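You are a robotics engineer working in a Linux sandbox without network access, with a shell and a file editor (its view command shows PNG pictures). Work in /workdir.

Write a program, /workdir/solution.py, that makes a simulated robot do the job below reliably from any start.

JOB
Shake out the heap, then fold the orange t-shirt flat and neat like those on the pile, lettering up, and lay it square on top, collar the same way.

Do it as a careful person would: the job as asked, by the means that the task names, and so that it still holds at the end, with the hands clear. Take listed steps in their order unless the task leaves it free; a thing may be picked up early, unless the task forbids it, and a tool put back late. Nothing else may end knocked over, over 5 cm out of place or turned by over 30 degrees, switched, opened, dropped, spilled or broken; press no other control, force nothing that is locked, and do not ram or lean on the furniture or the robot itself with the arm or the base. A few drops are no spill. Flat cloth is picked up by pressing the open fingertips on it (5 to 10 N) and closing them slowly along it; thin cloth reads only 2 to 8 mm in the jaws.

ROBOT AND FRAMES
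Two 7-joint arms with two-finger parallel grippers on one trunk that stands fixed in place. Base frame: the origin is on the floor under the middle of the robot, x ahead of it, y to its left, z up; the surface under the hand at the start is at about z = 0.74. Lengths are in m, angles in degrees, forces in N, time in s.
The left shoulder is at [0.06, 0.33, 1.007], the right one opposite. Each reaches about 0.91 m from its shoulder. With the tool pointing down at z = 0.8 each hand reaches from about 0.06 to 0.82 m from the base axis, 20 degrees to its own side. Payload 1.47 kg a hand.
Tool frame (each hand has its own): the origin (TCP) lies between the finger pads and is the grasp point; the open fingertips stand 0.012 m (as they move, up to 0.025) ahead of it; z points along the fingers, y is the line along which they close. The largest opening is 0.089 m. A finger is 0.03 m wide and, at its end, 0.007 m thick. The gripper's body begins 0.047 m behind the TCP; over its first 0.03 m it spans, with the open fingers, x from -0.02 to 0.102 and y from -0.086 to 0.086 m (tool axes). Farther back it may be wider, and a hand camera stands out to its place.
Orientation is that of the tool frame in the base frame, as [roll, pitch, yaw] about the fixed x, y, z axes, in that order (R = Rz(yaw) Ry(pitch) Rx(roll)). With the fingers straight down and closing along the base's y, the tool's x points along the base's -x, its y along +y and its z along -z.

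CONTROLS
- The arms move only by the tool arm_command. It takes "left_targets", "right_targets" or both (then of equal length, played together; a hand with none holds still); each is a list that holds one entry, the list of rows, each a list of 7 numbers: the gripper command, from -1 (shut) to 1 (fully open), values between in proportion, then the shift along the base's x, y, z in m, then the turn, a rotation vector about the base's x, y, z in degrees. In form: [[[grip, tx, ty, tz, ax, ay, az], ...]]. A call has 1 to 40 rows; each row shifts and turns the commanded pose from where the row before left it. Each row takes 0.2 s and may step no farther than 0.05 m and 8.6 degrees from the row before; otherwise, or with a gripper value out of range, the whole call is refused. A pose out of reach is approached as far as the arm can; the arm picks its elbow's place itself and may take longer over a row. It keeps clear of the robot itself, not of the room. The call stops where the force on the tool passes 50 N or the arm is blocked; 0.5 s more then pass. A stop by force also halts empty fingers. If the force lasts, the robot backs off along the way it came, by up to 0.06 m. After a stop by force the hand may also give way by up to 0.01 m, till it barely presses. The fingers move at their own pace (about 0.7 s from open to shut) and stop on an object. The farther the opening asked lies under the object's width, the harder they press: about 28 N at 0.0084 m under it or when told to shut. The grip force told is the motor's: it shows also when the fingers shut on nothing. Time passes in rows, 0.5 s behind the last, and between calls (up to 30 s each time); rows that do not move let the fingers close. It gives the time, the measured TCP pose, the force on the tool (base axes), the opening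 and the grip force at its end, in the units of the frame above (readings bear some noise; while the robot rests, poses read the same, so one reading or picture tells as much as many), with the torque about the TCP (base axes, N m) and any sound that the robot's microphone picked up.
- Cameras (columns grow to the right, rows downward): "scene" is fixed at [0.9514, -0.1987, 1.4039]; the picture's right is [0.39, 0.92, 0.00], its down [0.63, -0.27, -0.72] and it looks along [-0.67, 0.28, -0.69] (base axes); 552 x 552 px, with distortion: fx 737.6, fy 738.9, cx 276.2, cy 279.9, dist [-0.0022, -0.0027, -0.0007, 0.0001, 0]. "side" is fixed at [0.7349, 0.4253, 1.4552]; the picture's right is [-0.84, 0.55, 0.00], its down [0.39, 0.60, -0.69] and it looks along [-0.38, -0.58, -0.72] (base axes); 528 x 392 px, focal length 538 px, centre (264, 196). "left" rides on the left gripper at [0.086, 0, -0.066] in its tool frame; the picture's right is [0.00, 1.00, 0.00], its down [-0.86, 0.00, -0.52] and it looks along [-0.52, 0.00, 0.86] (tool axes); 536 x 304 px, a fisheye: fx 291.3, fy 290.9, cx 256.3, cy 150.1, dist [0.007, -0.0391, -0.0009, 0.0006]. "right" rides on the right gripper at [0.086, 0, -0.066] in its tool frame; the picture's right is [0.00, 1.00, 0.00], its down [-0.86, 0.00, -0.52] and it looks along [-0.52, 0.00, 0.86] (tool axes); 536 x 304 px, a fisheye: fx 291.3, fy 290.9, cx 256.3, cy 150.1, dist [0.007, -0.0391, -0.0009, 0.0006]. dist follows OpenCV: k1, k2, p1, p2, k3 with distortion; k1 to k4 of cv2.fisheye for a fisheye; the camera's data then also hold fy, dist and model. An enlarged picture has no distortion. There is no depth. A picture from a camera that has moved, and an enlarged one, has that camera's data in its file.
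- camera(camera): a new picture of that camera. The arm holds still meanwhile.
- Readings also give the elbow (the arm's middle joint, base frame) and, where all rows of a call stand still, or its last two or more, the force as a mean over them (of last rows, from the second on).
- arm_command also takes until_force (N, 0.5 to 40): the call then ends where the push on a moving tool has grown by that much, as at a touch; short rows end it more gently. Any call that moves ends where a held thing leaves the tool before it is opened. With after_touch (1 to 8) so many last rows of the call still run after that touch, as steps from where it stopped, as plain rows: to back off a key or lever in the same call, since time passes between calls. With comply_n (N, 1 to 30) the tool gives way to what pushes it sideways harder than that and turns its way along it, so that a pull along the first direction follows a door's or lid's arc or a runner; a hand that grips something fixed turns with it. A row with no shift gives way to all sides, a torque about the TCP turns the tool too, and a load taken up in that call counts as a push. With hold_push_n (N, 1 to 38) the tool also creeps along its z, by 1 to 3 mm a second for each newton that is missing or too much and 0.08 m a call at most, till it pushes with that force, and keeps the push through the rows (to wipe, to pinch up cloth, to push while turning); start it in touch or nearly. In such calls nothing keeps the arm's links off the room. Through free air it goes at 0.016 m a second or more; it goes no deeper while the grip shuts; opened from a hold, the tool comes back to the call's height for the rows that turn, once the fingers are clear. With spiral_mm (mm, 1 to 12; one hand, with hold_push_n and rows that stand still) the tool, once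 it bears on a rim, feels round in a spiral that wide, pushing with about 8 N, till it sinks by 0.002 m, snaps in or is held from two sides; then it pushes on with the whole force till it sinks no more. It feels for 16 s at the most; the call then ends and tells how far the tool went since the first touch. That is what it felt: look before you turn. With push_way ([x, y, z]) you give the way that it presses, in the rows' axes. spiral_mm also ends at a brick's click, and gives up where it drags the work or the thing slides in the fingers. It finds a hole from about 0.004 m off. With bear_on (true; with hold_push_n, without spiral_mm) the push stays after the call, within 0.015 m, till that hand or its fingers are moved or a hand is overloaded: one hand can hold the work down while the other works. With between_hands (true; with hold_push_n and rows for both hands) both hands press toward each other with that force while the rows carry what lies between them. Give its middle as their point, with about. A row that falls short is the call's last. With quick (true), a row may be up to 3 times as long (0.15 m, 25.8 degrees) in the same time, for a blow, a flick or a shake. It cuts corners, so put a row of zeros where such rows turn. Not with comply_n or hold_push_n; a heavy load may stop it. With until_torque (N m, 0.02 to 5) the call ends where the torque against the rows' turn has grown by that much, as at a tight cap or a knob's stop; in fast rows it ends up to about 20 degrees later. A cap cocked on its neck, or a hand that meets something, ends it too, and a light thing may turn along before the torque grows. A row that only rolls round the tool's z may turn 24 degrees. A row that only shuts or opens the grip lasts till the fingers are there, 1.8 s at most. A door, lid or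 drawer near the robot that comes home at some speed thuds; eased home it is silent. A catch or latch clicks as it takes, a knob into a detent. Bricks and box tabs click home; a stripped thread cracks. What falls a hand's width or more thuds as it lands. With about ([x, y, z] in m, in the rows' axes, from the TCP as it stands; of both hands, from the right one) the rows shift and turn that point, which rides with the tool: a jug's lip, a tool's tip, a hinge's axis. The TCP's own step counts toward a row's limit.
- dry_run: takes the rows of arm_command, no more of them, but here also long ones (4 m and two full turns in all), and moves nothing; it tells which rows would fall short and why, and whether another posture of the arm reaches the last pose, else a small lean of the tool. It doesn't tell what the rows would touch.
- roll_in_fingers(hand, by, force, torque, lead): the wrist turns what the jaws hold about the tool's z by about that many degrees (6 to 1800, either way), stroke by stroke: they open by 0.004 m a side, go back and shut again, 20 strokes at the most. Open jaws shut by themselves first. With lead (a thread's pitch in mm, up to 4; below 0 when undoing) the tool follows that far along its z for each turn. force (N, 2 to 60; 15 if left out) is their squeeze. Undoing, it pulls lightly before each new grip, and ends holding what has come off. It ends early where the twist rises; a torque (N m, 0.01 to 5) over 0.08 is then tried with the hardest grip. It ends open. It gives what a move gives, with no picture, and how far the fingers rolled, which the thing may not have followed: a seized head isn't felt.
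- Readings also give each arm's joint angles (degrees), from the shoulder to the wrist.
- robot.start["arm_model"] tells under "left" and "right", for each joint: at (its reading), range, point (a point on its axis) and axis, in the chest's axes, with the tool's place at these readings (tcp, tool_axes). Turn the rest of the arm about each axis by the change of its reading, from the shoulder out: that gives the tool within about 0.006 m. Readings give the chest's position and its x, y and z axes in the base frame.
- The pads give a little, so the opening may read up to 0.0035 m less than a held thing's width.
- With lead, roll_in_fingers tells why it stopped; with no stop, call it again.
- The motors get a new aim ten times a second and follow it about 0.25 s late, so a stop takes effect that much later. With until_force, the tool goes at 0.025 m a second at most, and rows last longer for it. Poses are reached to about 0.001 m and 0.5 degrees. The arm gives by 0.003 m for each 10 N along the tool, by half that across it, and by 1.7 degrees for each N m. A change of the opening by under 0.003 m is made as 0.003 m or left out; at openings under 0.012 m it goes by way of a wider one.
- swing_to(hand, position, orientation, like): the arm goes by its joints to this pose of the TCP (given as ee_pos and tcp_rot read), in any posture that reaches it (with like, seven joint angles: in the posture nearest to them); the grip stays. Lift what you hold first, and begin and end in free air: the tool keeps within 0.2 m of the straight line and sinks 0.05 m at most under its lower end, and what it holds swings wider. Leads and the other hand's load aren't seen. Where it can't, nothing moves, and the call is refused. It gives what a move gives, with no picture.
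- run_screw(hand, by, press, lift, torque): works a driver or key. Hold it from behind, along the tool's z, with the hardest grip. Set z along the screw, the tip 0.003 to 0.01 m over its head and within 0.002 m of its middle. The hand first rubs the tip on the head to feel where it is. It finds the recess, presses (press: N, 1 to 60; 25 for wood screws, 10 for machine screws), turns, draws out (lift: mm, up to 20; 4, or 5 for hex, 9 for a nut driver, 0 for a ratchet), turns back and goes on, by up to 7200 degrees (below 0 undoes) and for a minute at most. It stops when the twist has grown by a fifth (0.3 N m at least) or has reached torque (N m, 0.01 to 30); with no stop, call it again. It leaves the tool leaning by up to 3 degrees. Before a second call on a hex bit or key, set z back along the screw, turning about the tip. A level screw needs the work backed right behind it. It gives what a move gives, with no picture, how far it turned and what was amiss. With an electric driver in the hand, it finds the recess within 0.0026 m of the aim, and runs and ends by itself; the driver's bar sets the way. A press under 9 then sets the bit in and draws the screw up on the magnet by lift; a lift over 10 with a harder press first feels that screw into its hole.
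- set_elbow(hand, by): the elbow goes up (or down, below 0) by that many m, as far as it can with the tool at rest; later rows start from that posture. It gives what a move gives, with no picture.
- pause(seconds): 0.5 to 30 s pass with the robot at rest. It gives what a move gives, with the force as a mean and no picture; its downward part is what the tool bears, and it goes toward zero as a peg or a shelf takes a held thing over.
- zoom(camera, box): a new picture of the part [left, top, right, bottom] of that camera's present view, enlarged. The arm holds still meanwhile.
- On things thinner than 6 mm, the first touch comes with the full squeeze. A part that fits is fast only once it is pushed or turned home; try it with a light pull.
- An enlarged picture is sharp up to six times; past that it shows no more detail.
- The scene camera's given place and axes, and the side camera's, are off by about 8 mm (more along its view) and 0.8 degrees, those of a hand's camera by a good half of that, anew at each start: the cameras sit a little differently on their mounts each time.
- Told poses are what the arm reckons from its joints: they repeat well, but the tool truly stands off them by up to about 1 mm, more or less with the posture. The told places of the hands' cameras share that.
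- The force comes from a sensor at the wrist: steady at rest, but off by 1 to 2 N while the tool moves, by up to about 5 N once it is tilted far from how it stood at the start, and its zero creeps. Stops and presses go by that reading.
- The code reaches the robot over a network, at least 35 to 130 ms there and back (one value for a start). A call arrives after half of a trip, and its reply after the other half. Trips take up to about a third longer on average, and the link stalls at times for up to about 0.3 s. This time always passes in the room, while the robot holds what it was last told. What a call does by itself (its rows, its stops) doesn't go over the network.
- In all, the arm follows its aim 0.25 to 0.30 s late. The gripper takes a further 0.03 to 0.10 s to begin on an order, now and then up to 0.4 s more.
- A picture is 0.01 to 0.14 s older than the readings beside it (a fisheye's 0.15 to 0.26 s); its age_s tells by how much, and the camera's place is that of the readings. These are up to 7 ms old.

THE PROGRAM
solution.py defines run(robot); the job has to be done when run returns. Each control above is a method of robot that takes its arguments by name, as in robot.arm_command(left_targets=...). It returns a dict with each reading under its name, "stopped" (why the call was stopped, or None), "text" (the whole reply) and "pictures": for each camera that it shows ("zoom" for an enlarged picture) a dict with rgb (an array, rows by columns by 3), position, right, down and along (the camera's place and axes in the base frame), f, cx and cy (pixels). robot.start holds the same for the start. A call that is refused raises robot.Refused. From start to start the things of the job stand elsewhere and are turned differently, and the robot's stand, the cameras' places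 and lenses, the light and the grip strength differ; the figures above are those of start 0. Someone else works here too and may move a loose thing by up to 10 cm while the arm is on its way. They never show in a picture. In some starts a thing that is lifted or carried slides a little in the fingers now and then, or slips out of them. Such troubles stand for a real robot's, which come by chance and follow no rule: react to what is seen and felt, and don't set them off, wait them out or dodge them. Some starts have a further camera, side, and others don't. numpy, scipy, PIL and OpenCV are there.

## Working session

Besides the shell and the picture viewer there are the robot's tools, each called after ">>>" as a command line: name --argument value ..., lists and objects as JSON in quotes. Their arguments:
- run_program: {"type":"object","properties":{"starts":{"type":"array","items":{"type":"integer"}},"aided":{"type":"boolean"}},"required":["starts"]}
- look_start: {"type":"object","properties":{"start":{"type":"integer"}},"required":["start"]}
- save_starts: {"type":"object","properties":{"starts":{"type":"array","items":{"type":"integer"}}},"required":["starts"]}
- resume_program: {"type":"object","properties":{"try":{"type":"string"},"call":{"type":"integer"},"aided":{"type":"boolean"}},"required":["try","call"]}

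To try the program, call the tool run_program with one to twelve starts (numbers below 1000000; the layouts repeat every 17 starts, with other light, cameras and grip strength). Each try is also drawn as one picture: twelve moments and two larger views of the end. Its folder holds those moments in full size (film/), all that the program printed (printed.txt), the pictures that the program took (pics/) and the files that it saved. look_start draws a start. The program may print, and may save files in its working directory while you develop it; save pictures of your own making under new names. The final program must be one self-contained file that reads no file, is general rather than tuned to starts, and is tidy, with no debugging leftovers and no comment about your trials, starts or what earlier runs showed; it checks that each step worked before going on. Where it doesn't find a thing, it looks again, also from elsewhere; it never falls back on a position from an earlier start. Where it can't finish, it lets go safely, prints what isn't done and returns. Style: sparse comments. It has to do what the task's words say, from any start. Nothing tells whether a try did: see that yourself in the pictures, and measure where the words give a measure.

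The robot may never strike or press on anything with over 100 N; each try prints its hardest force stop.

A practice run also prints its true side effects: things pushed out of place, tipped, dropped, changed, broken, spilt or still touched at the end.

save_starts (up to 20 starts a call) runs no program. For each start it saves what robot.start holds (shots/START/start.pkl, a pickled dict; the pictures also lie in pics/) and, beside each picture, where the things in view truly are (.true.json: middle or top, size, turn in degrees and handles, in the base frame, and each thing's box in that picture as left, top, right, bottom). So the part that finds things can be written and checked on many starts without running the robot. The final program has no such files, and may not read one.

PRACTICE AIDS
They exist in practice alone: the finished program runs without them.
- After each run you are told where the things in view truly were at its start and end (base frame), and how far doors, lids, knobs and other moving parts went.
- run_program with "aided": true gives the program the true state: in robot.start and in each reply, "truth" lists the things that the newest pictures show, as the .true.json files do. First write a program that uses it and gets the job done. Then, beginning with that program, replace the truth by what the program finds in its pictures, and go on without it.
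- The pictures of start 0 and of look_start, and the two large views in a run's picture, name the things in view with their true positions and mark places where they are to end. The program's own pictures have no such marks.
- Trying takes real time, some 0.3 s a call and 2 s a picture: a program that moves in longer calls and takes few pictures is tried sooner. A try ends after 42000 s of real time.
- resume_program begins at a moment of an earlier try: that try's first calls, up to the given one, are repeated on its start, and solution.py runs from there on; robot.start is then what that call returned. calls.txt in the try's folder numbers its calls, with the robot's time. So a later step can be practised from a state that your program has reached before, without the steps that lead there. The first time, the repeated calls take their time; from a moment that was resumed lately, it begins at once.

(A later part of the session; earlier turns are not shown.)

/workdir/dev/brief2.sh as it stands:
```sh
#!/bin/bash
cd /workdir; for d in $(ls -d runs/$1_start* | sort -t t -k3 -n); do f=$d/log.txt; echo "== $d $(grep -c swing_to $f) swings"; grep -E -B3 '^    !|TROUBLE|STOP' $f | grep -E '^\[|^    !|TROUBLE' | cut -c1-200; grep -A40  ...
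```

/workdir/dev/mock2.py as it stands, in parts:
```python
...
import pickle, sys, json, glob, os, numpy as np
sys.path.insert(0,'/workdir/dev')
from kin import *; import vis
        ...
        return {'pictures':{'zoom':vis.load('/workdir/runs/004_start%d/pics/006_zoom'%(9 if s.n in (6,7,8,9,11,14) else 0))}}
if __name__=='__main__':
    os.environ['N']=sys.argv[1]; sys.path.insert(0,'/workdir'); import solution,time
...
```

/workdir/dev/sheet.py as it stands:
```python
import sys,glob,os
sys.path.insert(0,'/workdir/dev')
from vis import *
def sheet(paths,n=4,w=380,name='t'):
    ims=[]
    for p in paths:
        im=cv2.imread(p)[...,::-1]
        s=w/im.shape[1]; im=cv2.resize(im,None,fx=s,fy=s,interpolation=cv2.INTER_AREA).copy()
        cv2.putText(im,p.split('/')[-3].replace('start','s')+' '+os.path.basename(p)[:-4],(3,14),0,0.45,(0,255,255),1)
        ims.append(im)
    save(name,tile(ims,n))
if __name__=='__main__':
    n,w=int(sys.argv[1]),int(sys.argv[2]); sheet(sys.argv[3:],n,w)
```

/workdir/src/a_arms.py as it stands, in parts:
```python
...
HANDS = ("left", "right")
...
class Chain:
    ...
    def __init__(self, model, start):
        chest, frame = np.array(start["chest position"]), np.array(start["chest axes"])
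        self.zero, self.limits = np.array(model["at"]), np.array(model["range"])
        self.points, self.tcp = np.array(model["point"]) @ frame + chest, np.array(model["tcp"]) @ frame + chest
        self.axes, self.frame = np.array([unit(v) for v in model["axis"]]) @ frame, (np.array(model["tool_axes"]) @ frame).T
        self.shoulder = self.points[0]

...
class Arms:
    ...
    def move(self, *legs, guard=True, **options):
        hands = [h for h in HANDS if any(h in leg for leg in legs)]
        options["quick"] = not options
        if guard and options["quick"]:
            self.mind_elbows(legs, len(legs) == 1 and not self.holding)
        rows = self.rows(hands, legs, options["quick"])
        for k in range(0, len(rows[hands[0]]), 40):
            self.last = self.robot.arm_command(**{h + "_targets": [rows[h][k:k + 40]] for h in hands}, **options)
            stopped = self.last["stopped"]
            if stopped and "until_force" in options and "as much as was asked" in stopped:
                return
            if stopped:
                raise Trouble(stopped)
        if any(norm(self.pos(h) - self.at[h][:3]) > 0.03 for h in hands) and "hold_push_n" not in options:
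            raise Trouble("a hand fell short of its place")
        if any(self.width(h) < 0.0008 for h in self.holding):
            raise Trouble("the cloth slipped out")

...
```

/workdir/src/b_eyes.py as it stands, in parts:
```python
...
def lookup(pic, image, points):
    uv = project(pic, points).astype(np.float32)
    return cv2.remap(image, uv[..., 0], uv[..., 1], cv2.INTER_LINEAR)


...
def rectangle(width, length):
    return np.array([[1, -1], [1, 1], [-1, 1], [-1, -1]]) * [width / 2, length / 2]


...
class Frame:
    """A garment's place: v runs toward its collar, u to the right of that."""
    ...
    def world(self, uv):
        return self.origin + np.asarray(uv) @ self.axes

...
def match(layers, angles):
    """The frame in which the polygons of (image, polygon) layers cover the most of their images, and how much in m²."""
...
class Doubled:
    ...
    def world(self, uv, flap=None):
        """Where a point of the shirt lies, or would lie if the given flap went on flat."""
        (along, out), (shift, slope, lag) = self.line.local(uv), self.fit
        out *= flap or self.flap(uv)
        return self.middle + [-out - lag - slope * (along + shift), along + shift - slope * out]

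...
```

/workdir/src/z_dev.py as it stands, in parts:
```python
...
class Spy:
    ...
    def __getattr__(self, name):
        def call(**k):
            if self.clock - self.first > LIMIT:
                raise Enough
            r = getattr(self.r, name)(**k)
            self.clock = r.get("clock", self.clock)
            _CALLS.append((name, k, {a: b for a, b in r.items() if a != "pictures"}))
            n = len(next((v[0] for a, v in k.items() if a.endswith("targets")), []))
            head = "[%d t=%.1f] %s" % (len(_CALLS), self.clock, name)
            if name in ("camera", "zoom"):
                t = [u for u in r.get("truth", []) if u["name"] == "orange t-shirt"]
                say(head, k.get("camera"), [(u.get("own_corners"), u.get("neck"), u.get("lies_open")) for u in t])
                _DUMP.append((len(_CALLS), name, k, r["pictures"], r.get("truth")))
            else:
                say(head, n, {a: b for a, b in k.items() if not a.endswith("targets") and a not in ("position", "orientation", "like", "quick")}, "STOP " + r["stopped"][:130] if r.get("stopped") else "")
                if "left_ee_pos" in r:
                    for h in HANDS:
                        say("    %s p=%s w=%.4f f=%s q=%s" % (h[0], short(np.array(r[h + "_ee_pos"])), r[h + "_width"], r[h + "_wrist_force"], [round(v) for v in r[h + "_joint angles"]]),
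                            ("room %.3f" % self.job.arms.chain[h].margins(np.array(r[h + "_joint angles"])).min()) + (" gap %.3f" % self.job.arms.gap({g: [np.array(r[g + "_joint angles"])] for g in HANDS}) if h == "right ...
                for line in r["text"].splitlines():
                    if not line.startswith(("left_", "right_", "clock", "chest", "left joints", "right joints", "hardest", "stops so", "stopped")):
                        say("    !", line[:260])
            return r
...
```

View /workdir/v/t.png

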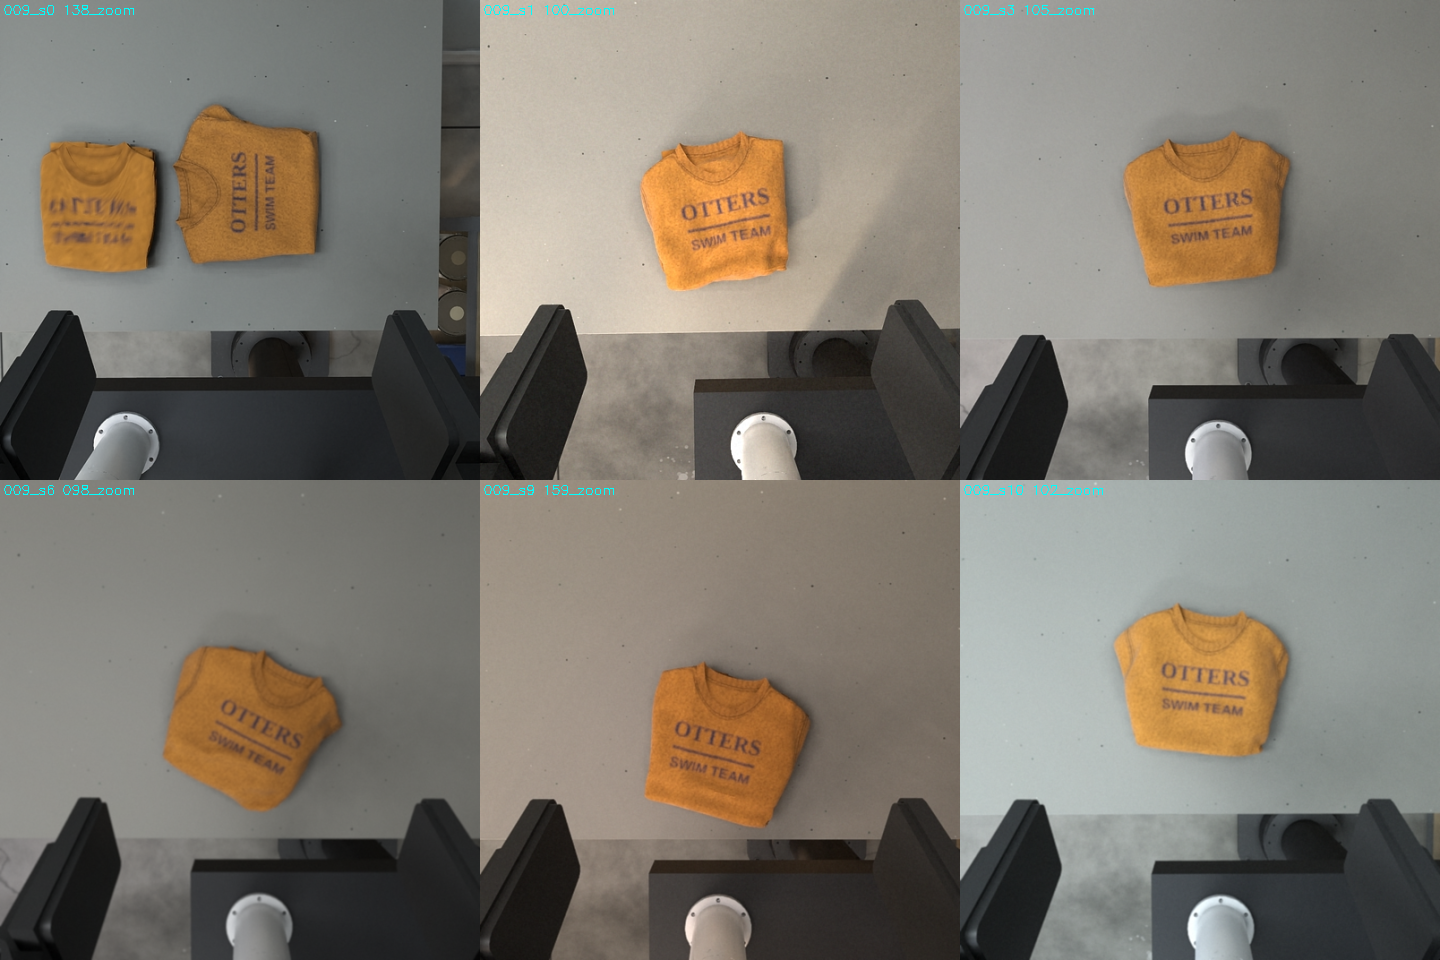

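```bash
cd /workdir; cat dev/vis.py; cat > dev/stages.py <<'EOF'
"""stages.py RUN starts... : top views of all zoom pictures after the first"""
import sys,pickle,os,re
sys.path.insert(0,'/workdir/dev'); sys.path.insert(0,'/workdir')
import numpy as np, cv2
exec(open('/workdir/src/a_arms.py').read()+open('/workdir/src/b_eyes.py').read())
def load(run,n):
    d=f'/workdir/runs/{run}_start{n}'
    calls,dump,start=pickle.load(open(d+'/dump.pkl','rb'))
    log=open(d+'/log.txt').read()
    m=re.findall(r'= offset \[\s*(\S+)\s+(\S+?)\s*\]',log)
    off=np.array([float(x) for x in m[0]]) if m else np.zeros(2)
    pics=[]
    for k,name,kw,p,truth in dump:
        if name=='zoom':
            p=p['zoom']; pics.append((k,{**p,'position':np.array(p['position'])-[*off,0]},truth))
    return calls,dump,pics,log
def top(pic,z,x=(0.2,0.9),y=(-0.35,0.35),res=0.002,truth=None,label='',grid=False):
    X,Y=np.meshgrid(np.arange(x[1],x[0],-res),np.arange(y[1],y[0],-res),indexing='ij')
    im=lookup(pic,pic['rgb'],np.dstack([X,Y,X*0+z])).copy()
    to=lambda p:(int(round((y[1]-p[1])/res)),int(round((x[1]-p[0])/res)))
    for u in truth or []:
        if u['name']=='orange t-shirt':
            for i,c in enumerate(u['own_corners']): cv2.circle(im,to(c),3,[(255,0,0),(0,255,0),(0,0,255),(255,255,255)][i],1)
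    cv2.putText(im,label,(3,14),0,0.45,(255,255,0),1)
    return im,to
def tile(ims,n):
    h=max(i.shape[0] for i in ims); w=max(i.shape[1] for i in ims)
    out=np.zeros((-(-len(ims)//n)*h,n*w,3),np.uint8)
    for k,i in enumerate(ims): out[k//n*h:k//n*h+i.shape[0],k%n*w:k%n*w+i.shape[1]]=i
    return out
def show(ims,n,name='t'): cv2.imwrite(f'/workdir/v/{name}.png',tile(ims,n)[...,::-1])
def pinches(calls,k):
    for name,kw,r in calls[k:]:
        if name=='zoom' and 0: return []
        if 'hold_push_n' in kw: return [r[h+'_ee_pos'] for h in HANDS if h+'_targets' in kw],[r[h+'_width'] for h in HANDS if h+'_targets' in kw]
    return [],[]
if __name__=='__main__':
    ims=[]
    for n in sys.argv[3:]:
        calls,dump,pics,log=load(sys.argv[1],n)
        for k,p,t in pics[3:]:
            if abs(p['position'][1])>0.1: continue
            tr=[u for u in t or [] if u['name']=='orange t-shirt']
            if tr and tr[0].get('lies_open',1)<0.3: continue
            im,to=top(p,0.744,res=0.0022,truth=t,label=f's{n} c{k}')
            P,W=pinches(calls,k)
            for q,w in zip(P,W): cv2.drawMarker(im,to(q),(0,255,255),0,8,1); cv2.putText(im,'%.1f'%(w*1000),to(q),0,0.4,(0,255,255),1)
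            ims.append(im)
    show(ims,int(sys.argv[2]))
EOF
python3 dev/stages.py 009 4 1 3 6 10
```

```text
import json, cv2, numpy as np
def load(path):
    p=json.load(open(path+'.json'))
    for k in ('position','right','down','along','dist'):
        if k in p: p[k]=np.array(p[k],float)
    p['rgb']=cv2.imread(path+'.png')[...,::-1].copy()
    return p
def project(pic, pts):
    d=np.asarray(pts,float)-pic['position']
    x,y,z=d@pic['right'],d@pic['down'],d@pic['along']
    k=pic.get('dist')
    if pic.get('model')=='fisheye':
        r=np.hypot(x,y)+1e-12
        t=np.arctan2(r,z)
        s=t*(1+k[0]*t**2+k[1]*t**4+k[2]*t**6+k[3]*t**8)/r
        u,v=x*s,y*s
        bad=t>1.3
    else:
        bad=z<1e-3
        z=np.maximum(z,1e-3)
        u,v=x/z,y/z
        if k is not None:
            r2=np.minimum(u*u+v*v,1.0)
            s=1+k[0]*r2+k[1]*r2**2+k[4]*r2**3
            u,v=u*s+2*k[2]*u*v+k[3]*(r2+2*u*u), v*s+k[2]*(r2+2*v*v)+2*k[3]*u*v
    return np.stack([np.where(bad,-1e4,pic['f']*u+pic['cx']),np.where(bad,-1e4,pic.get('fy',pic['f'])*v+pic['cy'])],-1)
def ortho(pic,z=0.74,x0=0.15,x1=1.15,y0=-0.5,y1=1.0,res=0.002):
    xs=np.arange(x0,x1,res); ys=np.arange(y0,y1,res)
    X,Y=np.meshgrid(xs,ys,indexing='ij')
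    uv=project(pic,np.stack([X,Y,np.full_like(X,z)],-1)).astype(np.float32)
    return cv2.remap(pic['rgb'],uv[...,0],uv[...,1],cv2.INTER_LINEAR)
def grid(im,x0=0.15,y0=-0.5,res=0.002,step=0.1):
    im=im.copy()
    for x in np.arange(np.ceil(x0/step)*step,x0+im.shape[0]*res,step):
        r=int(round((x-x0)/res)); im[r:r+1,::3]=255; cv2.putText(im,'%.1f'%x,(0,r),0,0.4,(255,255,0))
    for y in np.arange(np.ceil(y0/step)*step,y0+im.shape[1]*res,step):
        c=int(round((y-y0)/res)); im[::3,c:c+1]=255; cv2.putText(im,'%.1f'%y,(c,12),0,0.4,(255,255,0))
    return im
def save(name,im): cv2.imwrite('/workdir/v/'+name+'.png',np.ascontiguousarray(im[...,::-1]) if im.ndim==3 else im)
def tile(ims,n):
    h=max(i.shape[0] for i in ims); w=max(i.shape[1] for i in ims)
    out=np.zeros((h*((len(ims)+n-1)//n),w*n,3),np.uint8)
    for k,i in enumerate(ims):
        if i.ndim==2: i=np.dstack([i]*3)
        out[k//n*h:k//n*h+i.shape[0],k%n*w:k%n*w+i.shape[1]]=i
    return out
def ray(pic,uv):
    uv=np.asarray(uv,float)
    x=(uv[...,0]-pic['cx'])/pic['f']; y=(uv[...,1]-pic['cy'])/pic.get('fy',pic['f'])
    if pic.get('model')=='fisheye':
        k=pic['dist']; r=np.hypot(x,y)+1e-12; t=r.copy()
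        for _ in range(8): t=r/(1+k[0]*t**2+k[1]*t**4+k[2]*t**6+k[3]*t**8)
        x,y,z=x*np.sin(t)/r,y*np.sin(t)/r,np.cos(t)
    else: z=np.ones_like(x)
    d=x[...,None]*pic['right']+y[...,None]*pic['down']+z[...,None]*pic['along']
    return d/np.linalg.norm(d,axis=-1,keepdims=True)
def onz(pic,uv,z):
    d=ray(pic,uv); return pic['position']+d*((z-pic['position'][2])/d[...,2])[...,None]
```

View /workdir/v/t.png

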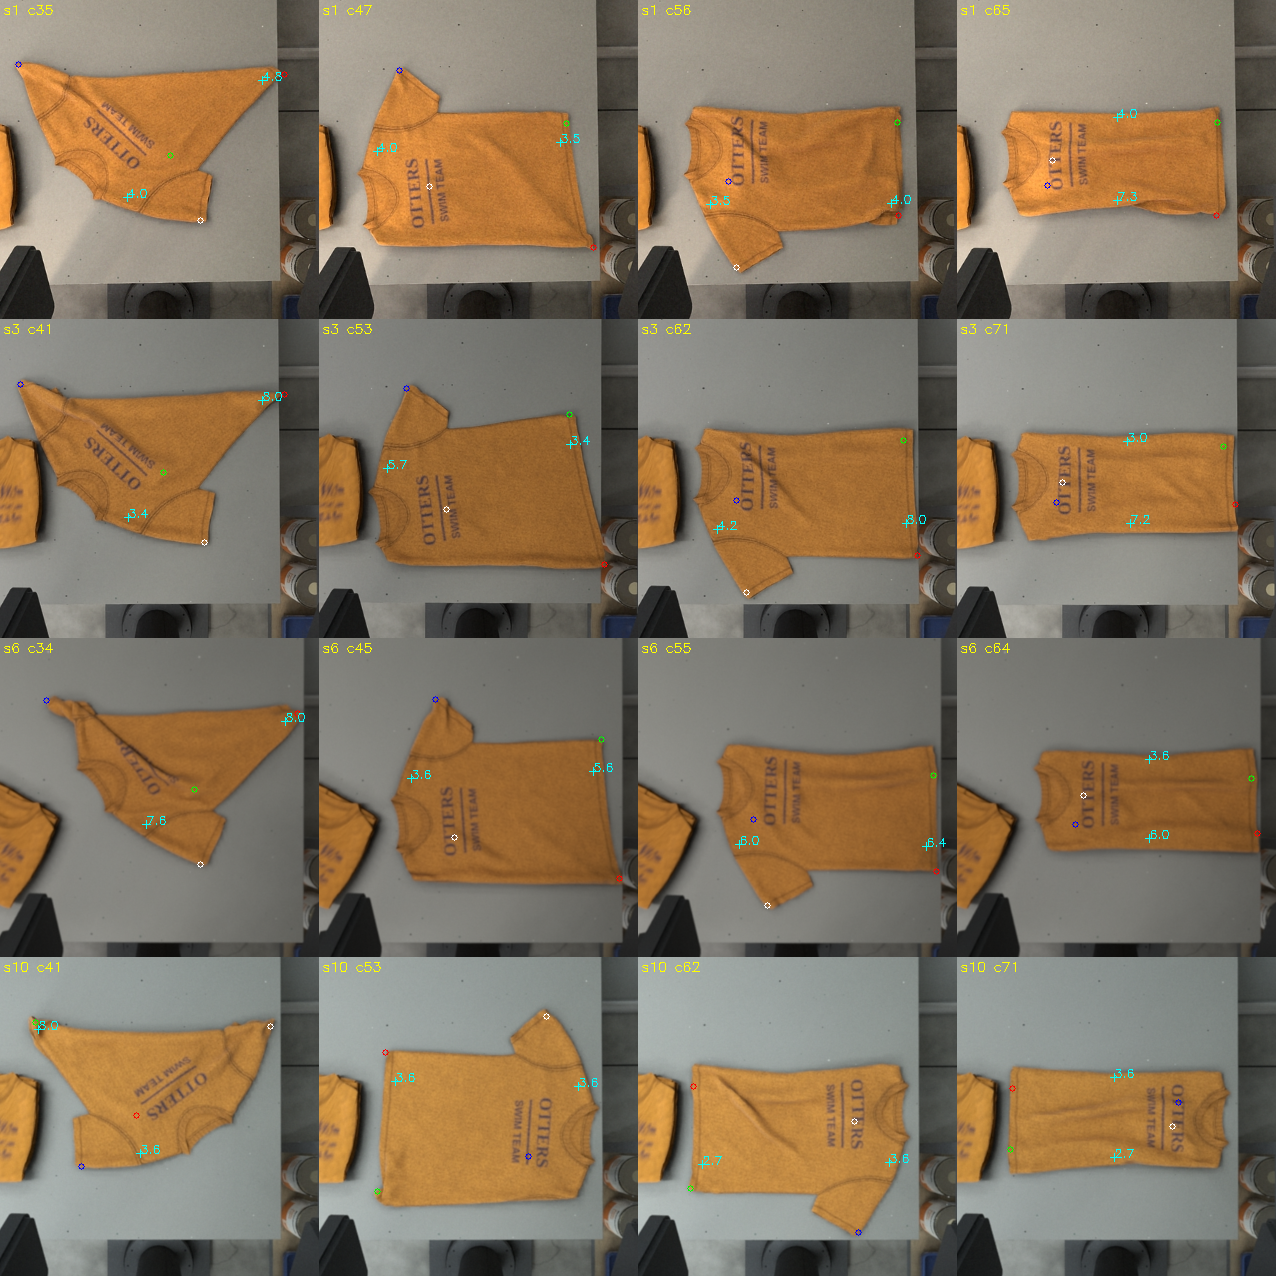

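```bash
cd /workdir; python3 dev/stages.py 009 5 0 9 2 4; cp v/t.png v/a.png; python3 dev/stages.py 009 5 5 11; cp v/t.png v/b.png; F=""; for n in 0 1 3 6 9 10; do F="$F $(ls runs/009_start$n/pics/*scene.png | tail -2)"; done; python3 dev/sheet.py 4 380 $F
```

```text
(no output)
```

View /workdir/v/a.png

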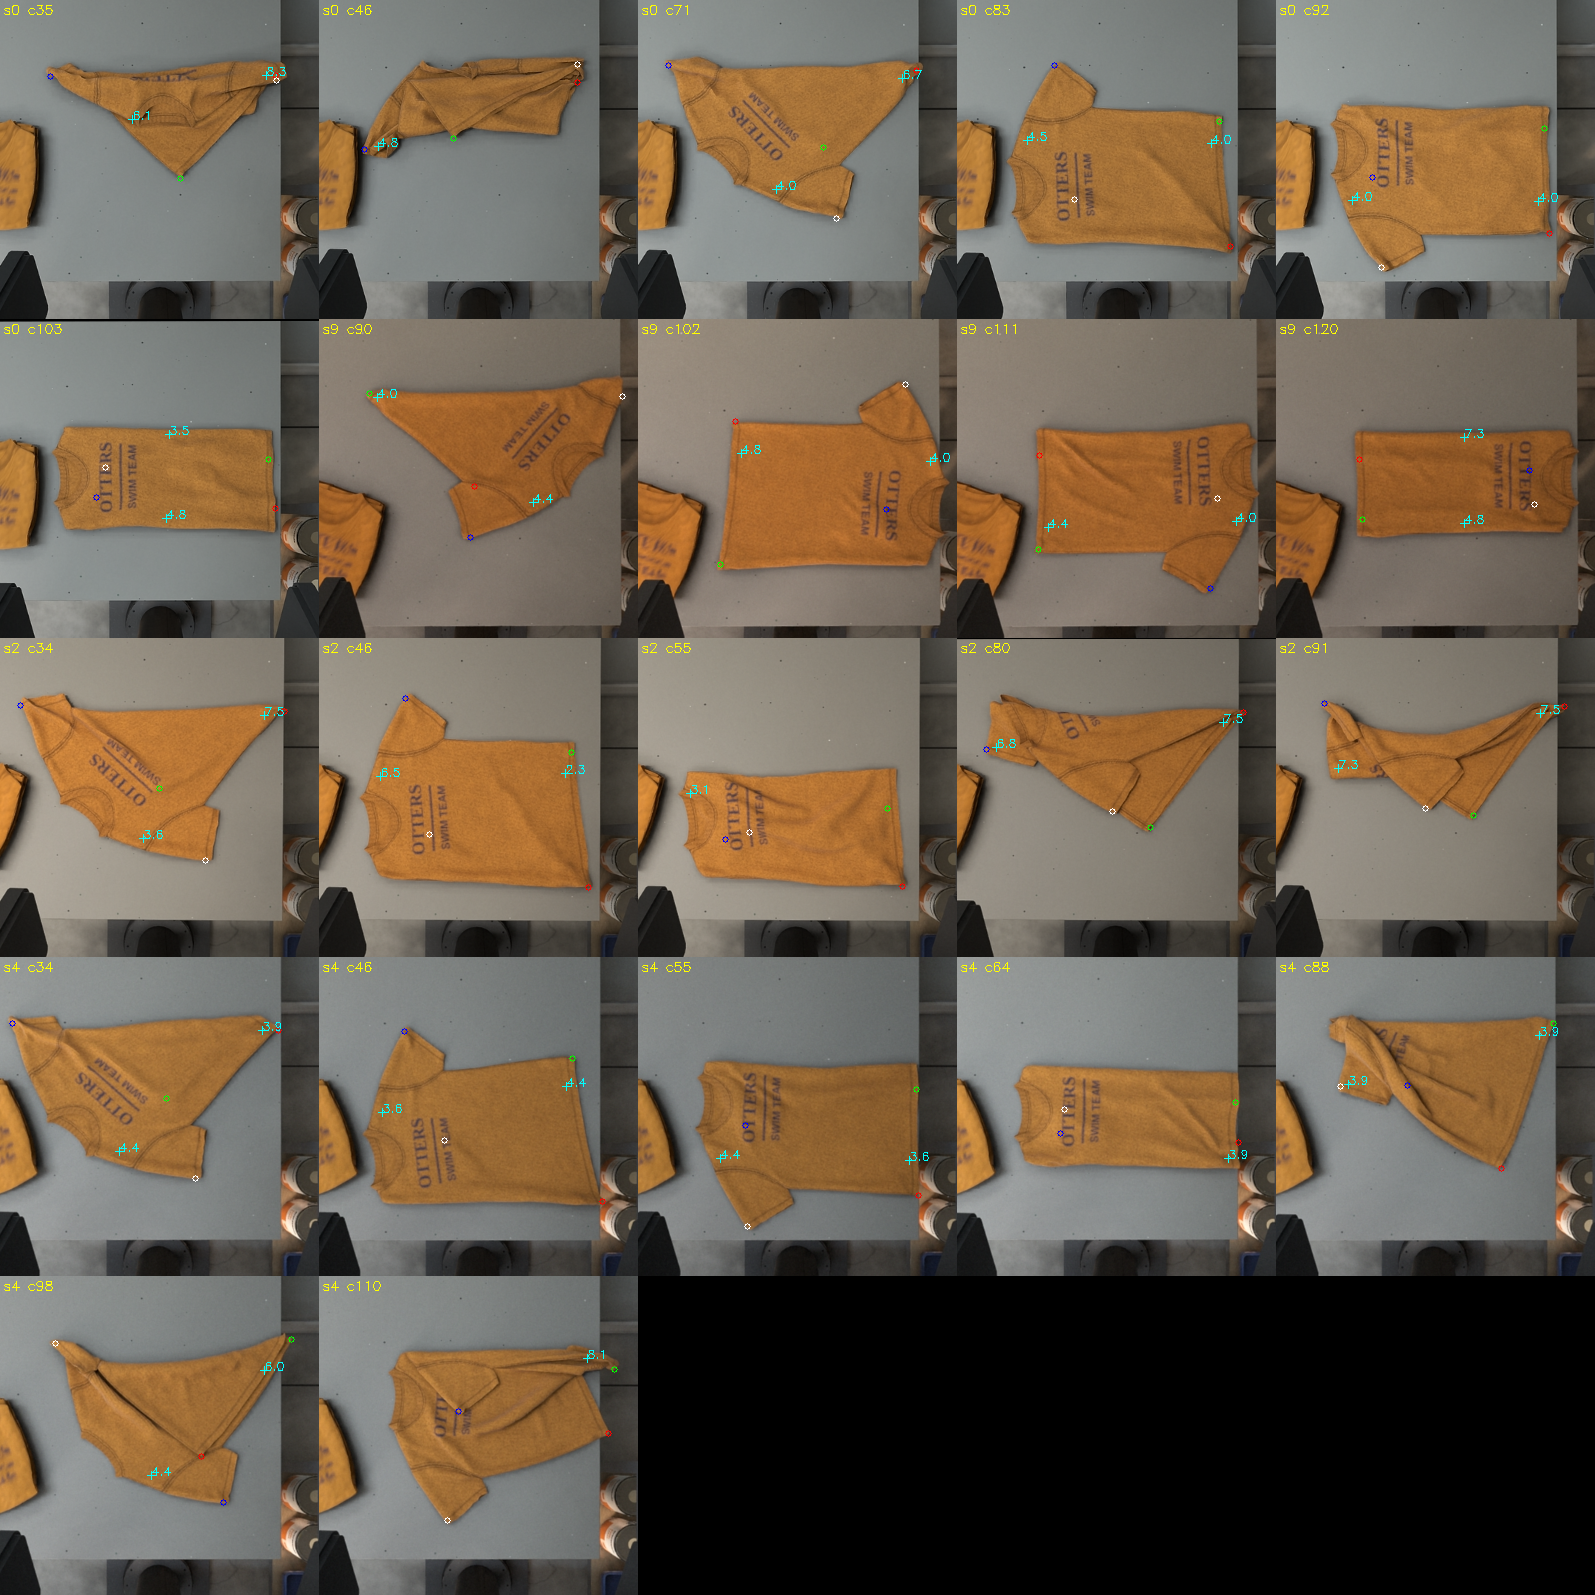

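View /workdir/v/b.png

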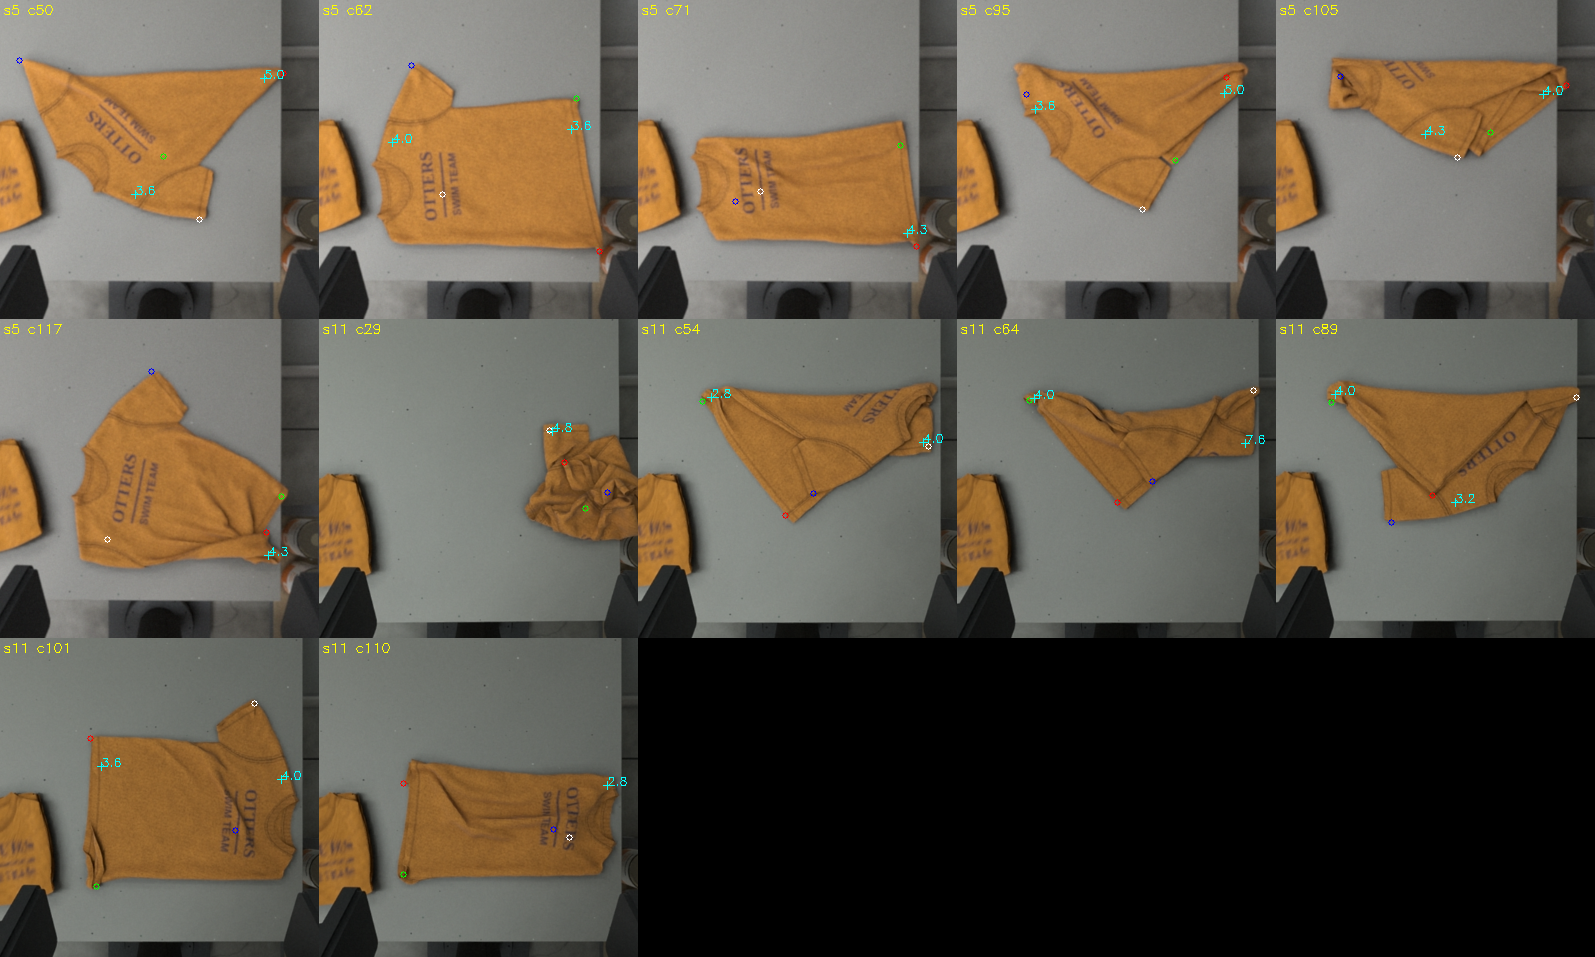

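View /workdir/v/t.png

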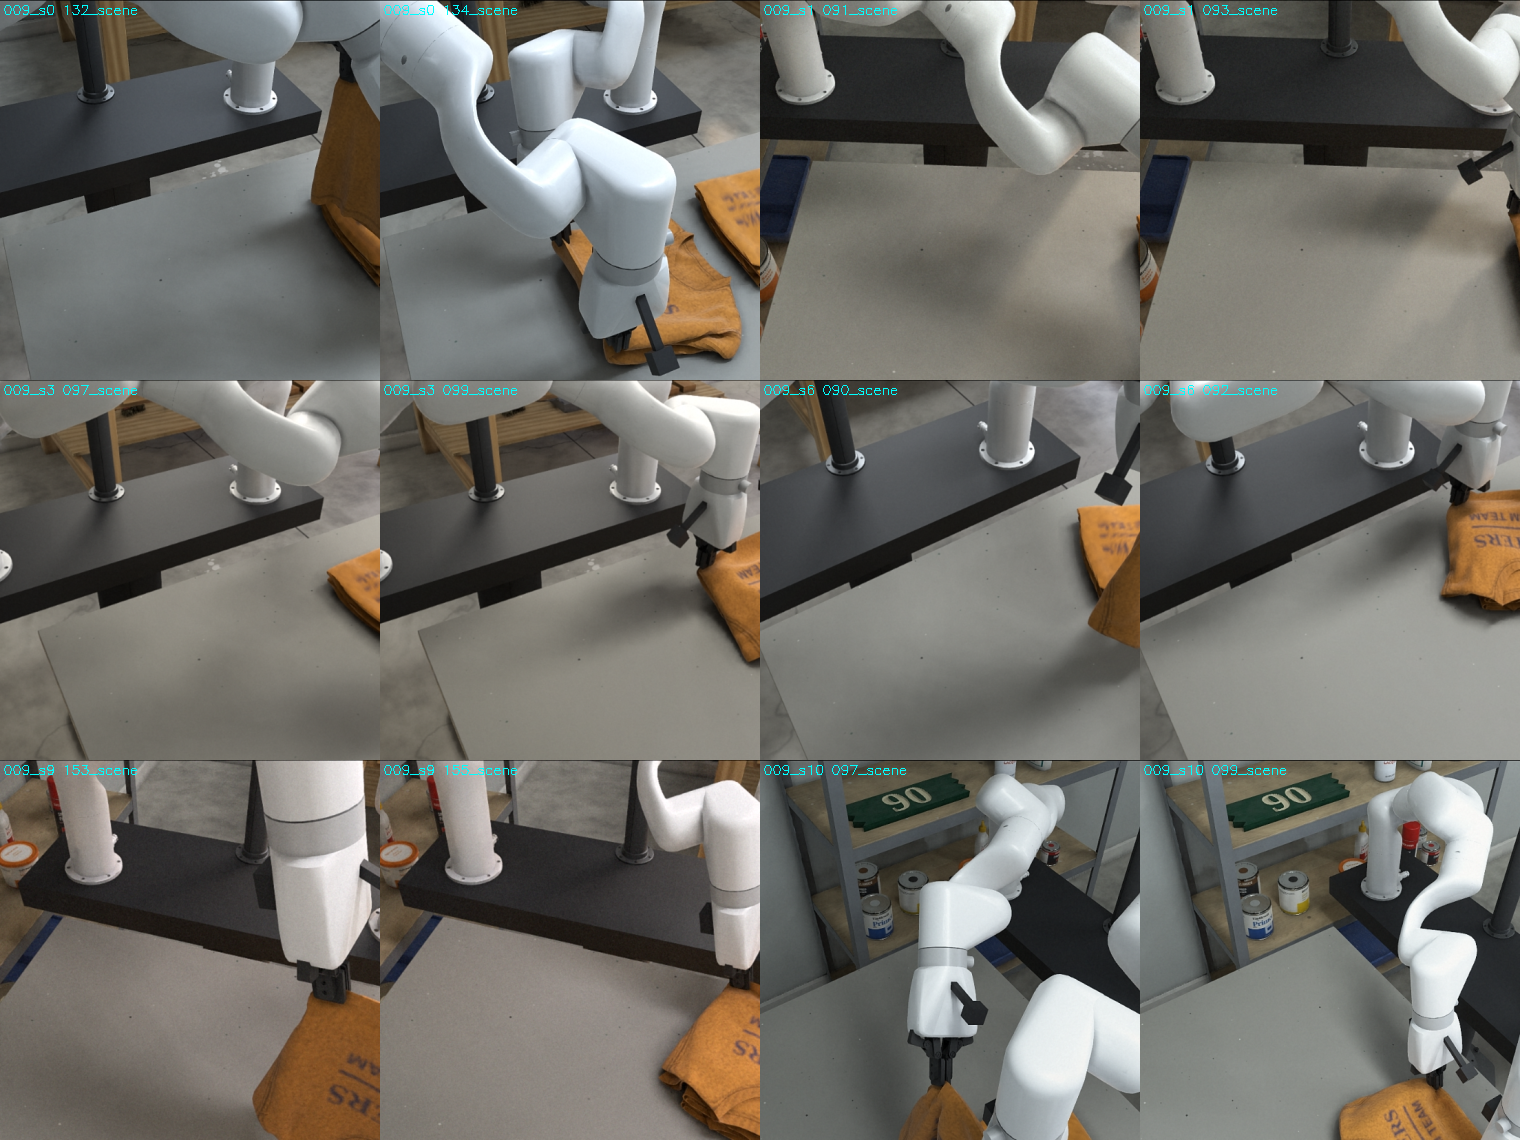

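```bash
cd /workdir; cat > dev/pinches.py <<'EOF'
import sys; sys.path.insert(0,'/workdir/dev')
from stages import *
for n in sys.argv[2:]:
    calls,dump,pics,log=load(sys.argv[1],n)
    stage={}; cur=''
    for line in log.splitlines():
        if line.startswith('> ') and line.split()[1] in ('take_lowest','untangle','spread','fold_side','stack','lay_doubled','trial'): cur=line.split()[1]
        m=re.match(r'\[(\d+) ',line)
        if m: stage[int(m[1])]=cur
    for k,(name,kw,r) in enumerate(calls):
        if 'hold_push_n' in kw:
            p=calls[k-1][2]; nx=next((c[2] for c in calls[k+1:] if c[0]=='arm_command'),r)
            s=f's{n} c{k+1} {stage[k+1]:11s} dt={r["clock"]-p["clock"]:.1f}'
            for h in HANDS:
                if h+'_targets' in kw:
                    R=Rotation.from_euler('xyz',r[h+'_tcp_rot'],degrees=True).as_matrix()
                    s+=f' | {h[0]} xy={np.round(r[h+"_ee_pos"][:2],2)} z0={p[h+"_ee_pos"][2]:.4f} f0={p[h+"_wrist_force"][2]:.1f} z={r[h+"_ee_pos"][2]:.4f} fz={r[h+"_wrist_force"][2]:.1f} tilt={np.degrees(np.arccos(-R[2,2])):.0f} w={r[h+"_width"]*1e3:.1f}->{nx[h+"_width"]*1e3:.1f}'
            print(s)
EOF
python3 dev/pinches.py 009 0 1 3 4 6 9 10 | grep -E 'stack|fold_side' | sort -k3,3 -s | cut -c1-230
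```

```text
s0 c85 fold_side   dt=7.6 | l xy=[0.59 0.2 ] z0=0.7699 f0=0.1 z=0.7671 fz=8.2 tilt=0 w=4.5->4.5 | r xy=[ 0.58 -0.21] z0=0.7677 f0=0.2 z=0.7672 fz=6.0 tilt=1 w=4.0->4.0
s0 c94 fold_side   dt=3.4 | l xy=[0.46 0.18] z0=0.7686 f0=0.1 z=0.7671 fz=5.5 tilt=0 w=4.0->4.0 | r xy=[ 0.46 -0.23] z0=0.7693 f0=0.4 z=0.7675 fz=8.4 tilt=0 w=4.0->4.0
s1 c49 fold_side   dt=3.2 | l xy=[0.57 0.22] z0=0.7681 f0=0.2 z=0.7663 fz=6.3 tilt=0 w=4.0->4.0 | r xy=[ 0.59 -0.18] z0=0.7685 f0=0.0 z=0.7672 fz=7.4 tilt=1 w=3.5->3.5
s1 c58 fold_side   dt=3.3 | l xy=[0.45 0.19] z0=0.7686 f0=0.4 z=0.7665 fz=7.2 tilt=0 w=3.5->3.5 | r xy=[ 0.45 -0.21] z0=0.7676 f0=-0.2 z=0.7677 fz=7.1 tilt=0 w=4.0->4.0
s3 c55 fold_side   dt=7.2 | l xy=[0.57 0.2 ] z0=0.7716 f0=0.4 z=0.7673 fz=7.6 tilt=0 w=5.7->3.0 | r xy=[ 0.62 -0.2 ] z0=0.7706 f0=-0.1 z=0.7679 fz=6.8 tilt=1 w=3.4->3.0
s3 c64 fold_side   dt=7.2 | l xy=[0.44 0.18] z0=0.7703 f0=0.0 z=0.7673 fz=6.9 tilt=0 w=4.2->4.2 | r xy=[ 0.45 -0.24] z0=0.7700 f0=0.1 z=0.7675 fz=6.4 tilt=0 w=8.0->4.2
s4 c48 fold_side   dt=7.6 | l xy=[0.56 0.21] z0=0.7679 f0=0.0 z=0.7669 fz=6.8 tilt=0 w=3.6->3.6 | r xy=[ 0.62 -0.19] z0=0.7675 f0=0.5 z=0.7672 fz=7.3 tilt=0 w=4.4->3.9
s4 c57 fold_side   dt=3.2 | l xy=[0.46 0.17] z0=0.7698 f0=0.3 z=0.7667 fz=7.1 tilt=0 w=4.4->4.4 | r xy=[ 0.45 -0.25] z0=0.7682 f0=0.2 z=0.7671 fz=7.4 tilt=0 w=3.6->3.6
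s6 c47 fold_side   dt=7.4 | l xy=[0.59 0.15] z0=0.7697 f0=-0.4 z=0.7666 fz=7.2 tilt=0 w=3.6->3.6 | r xy=[ 0.61 -0.25] z0=0.7691 f0=0.1 z=0.7672 fz=6.8 tilt=0 w=5.6->2.7
s6 c57 fold_side   dt=7.2 | l xy=[0.45 0.13] z0=0.7707 f0=-0.3 z=0.7669 fz=7.0 tilt=1 w=6.0->3.6 | r xy=[ 0.44 -0.28] z0=0.7696 f0=0.2 z=0.7674 fz=6.6 tilt=0 w=6.4->4.0
s9 c104 fold_side   dt=7.6 | l xy=[0.6  0.12] z0=0.7684 f0=0.5 z=0.7671 fz=6.3 tilt=0 w=4.8->4.4 | r xy=[ 0.59 -0.29] z0=0.7675 f0=0.5 z=0.7671 fz=6.7 tilt=1 w=4.0->4.0
s9 c113 fold_side   dt=7.2 | l xy=[0.44 0.15] z0=0.7675 f0=0.3 z=0.7673 fz=7.8 tilt=0 w=4.4->4.0 | r xy=[ 0.46 -0.26] z0=0.7672 f0=0.4 z=0.7674 fz=6.7 tilt=0 w=4.0->4.0
s10 c55 fold_side   dt=2.5 | l xy=[0.63 0.18] z0=0.7694 f0=0.0 z=0.7678 fz=6.8 tilt=0 w=3.6->3.6 | r xy=[ 0.62 -0.22] z0=0.7691 f0=-0.1 z=0.7664 fz=7.6 tilt=1 w=3.6->3.6
s10 c64 fold_side   dt=2.6 | l xy=[0.44 0.21] z0=0.7703 f0=-0.1 z=0.7677 fz=6.2 tilt=0 w=2.7->2.7 | r xy=[ 0.45 -0.2 ] z0=0.7704 f0=-0.1 z=0.7662 fz=5.7 tilt=0 w=3.6->3.6
s0 c108 stack       dt=3.6 | l xy=[ 0.46 -0.02] z0=0.7707 f0=1.3 z=0.7709 fz=7.4 tilt=16 w=4.8->4.8 | r xy=[ 0.65 -0.02] z0=0.7677 f0=1.7 z=0.7685 fz=6.7 tilt=0 w=3.5->3.2
s1 c70 stack       dt=7.4 | l xy=[ 0.46 -0.  ] z0=0.7702 f0=1.8 z=0.7689 fz=7.5 tilt=16 w=7.3->6.4 | r xy=[ 0.64 -0.  ] z0=0.7702 f0=-0.4 z=0.7672 fz=6.9 tilt=1 w=4.0->3.5
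s3 c76 stack       dt=7.1 | l xy=[ 0.45 -0.03] z0=0.7717 f0=0.5 z=0.7701 fz=7.9 tilt=16 w=7.2->4.6 | r xy=[ 0.63 -0.02] z0=0.7700 f0=3.0 z=0.7696 fz=7.0 tilt=0 w=3.0->3.0
s6 c69 stack       dt=7.2 | l xy=[ 0.46 -0.07] z0=0.7723 f0=0.5 z=0.7709 fz=7.5 tilt=16 w=6.0->3.2 | r xy=[ 0.63 -0.07] z0=0.7698 f0=1.8 z=0.7691 fz=7.3 tilt=0 w=3.6->3.6
s9 c124 stack       dt=7.9 | l xy=[ 0.64 -0.06] z0=0.7706 f0=1.1 z=0.7701 fz=7.0 tilt=2 w=7.3->5.9 | r xy=[ 0.45 -0.06] z0=0.7706 f0=4.3 z=0.7714 fz=7.5 tilt=16 w=4.8->4.4
s10 c77 stack       dt=2.6 | l xy=[0.64 0.  ] z0=0.7706 f0=0.4 z=0.7695 fz=6.2 tilt=0 w=3.6->3.6 | r xy=[0.46 0.  ] z0=0.7719 f0=0.7 z=0.7701 fz=7.0 tilt=16 w=2.7->2.7
```

```bash
cd /workdir; cat > /tmp/a.py <<'EOF'
import sys; sys.path.insert(0,'/workdir/dev')
from stages import *
ims=[]
for n,c in ((1,(0.512,0.411,6)),(3,(0.522,0.354,5)),(6,(0.451,0.353,-26)),(9,(0.419,0.319,-15)),(10,(0.53,0.368,-6))):
    calls,dump,pics,log=load('009',n)
    k,p,t=pics[-1]
    im,to=top(p,0.783,x=(c[0]-0.19,c[0]+0.19),y=(c[1]-0.19,c[1]+0.19),res=0.0008,truth=t,label=f's{n}')
    cv2.polylines(im,[np.array([to(q) for q in Frame(c[:2],c[2]).world(rectangle(0.215,0.244))])],True,(0,255,255),1)
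    ims.append(im)
k,p,t=pics[-2]
im,to=top(p,0.778,x=(c[0]-0.19,c[0]+0.19),y=(c[1]-0.19,c[1]+0.19),res=0.0008,label=f's{n} before')
cv2.polylines(im,[np.array([to(q) for q in Frame(c[:2],c[2]).world(rectangle(0.215,0.244))])],True,(0,255,255),1)
show(ims+[im],3)
EOF
python3 /tmp/a.py
```

```text
(no output)
```

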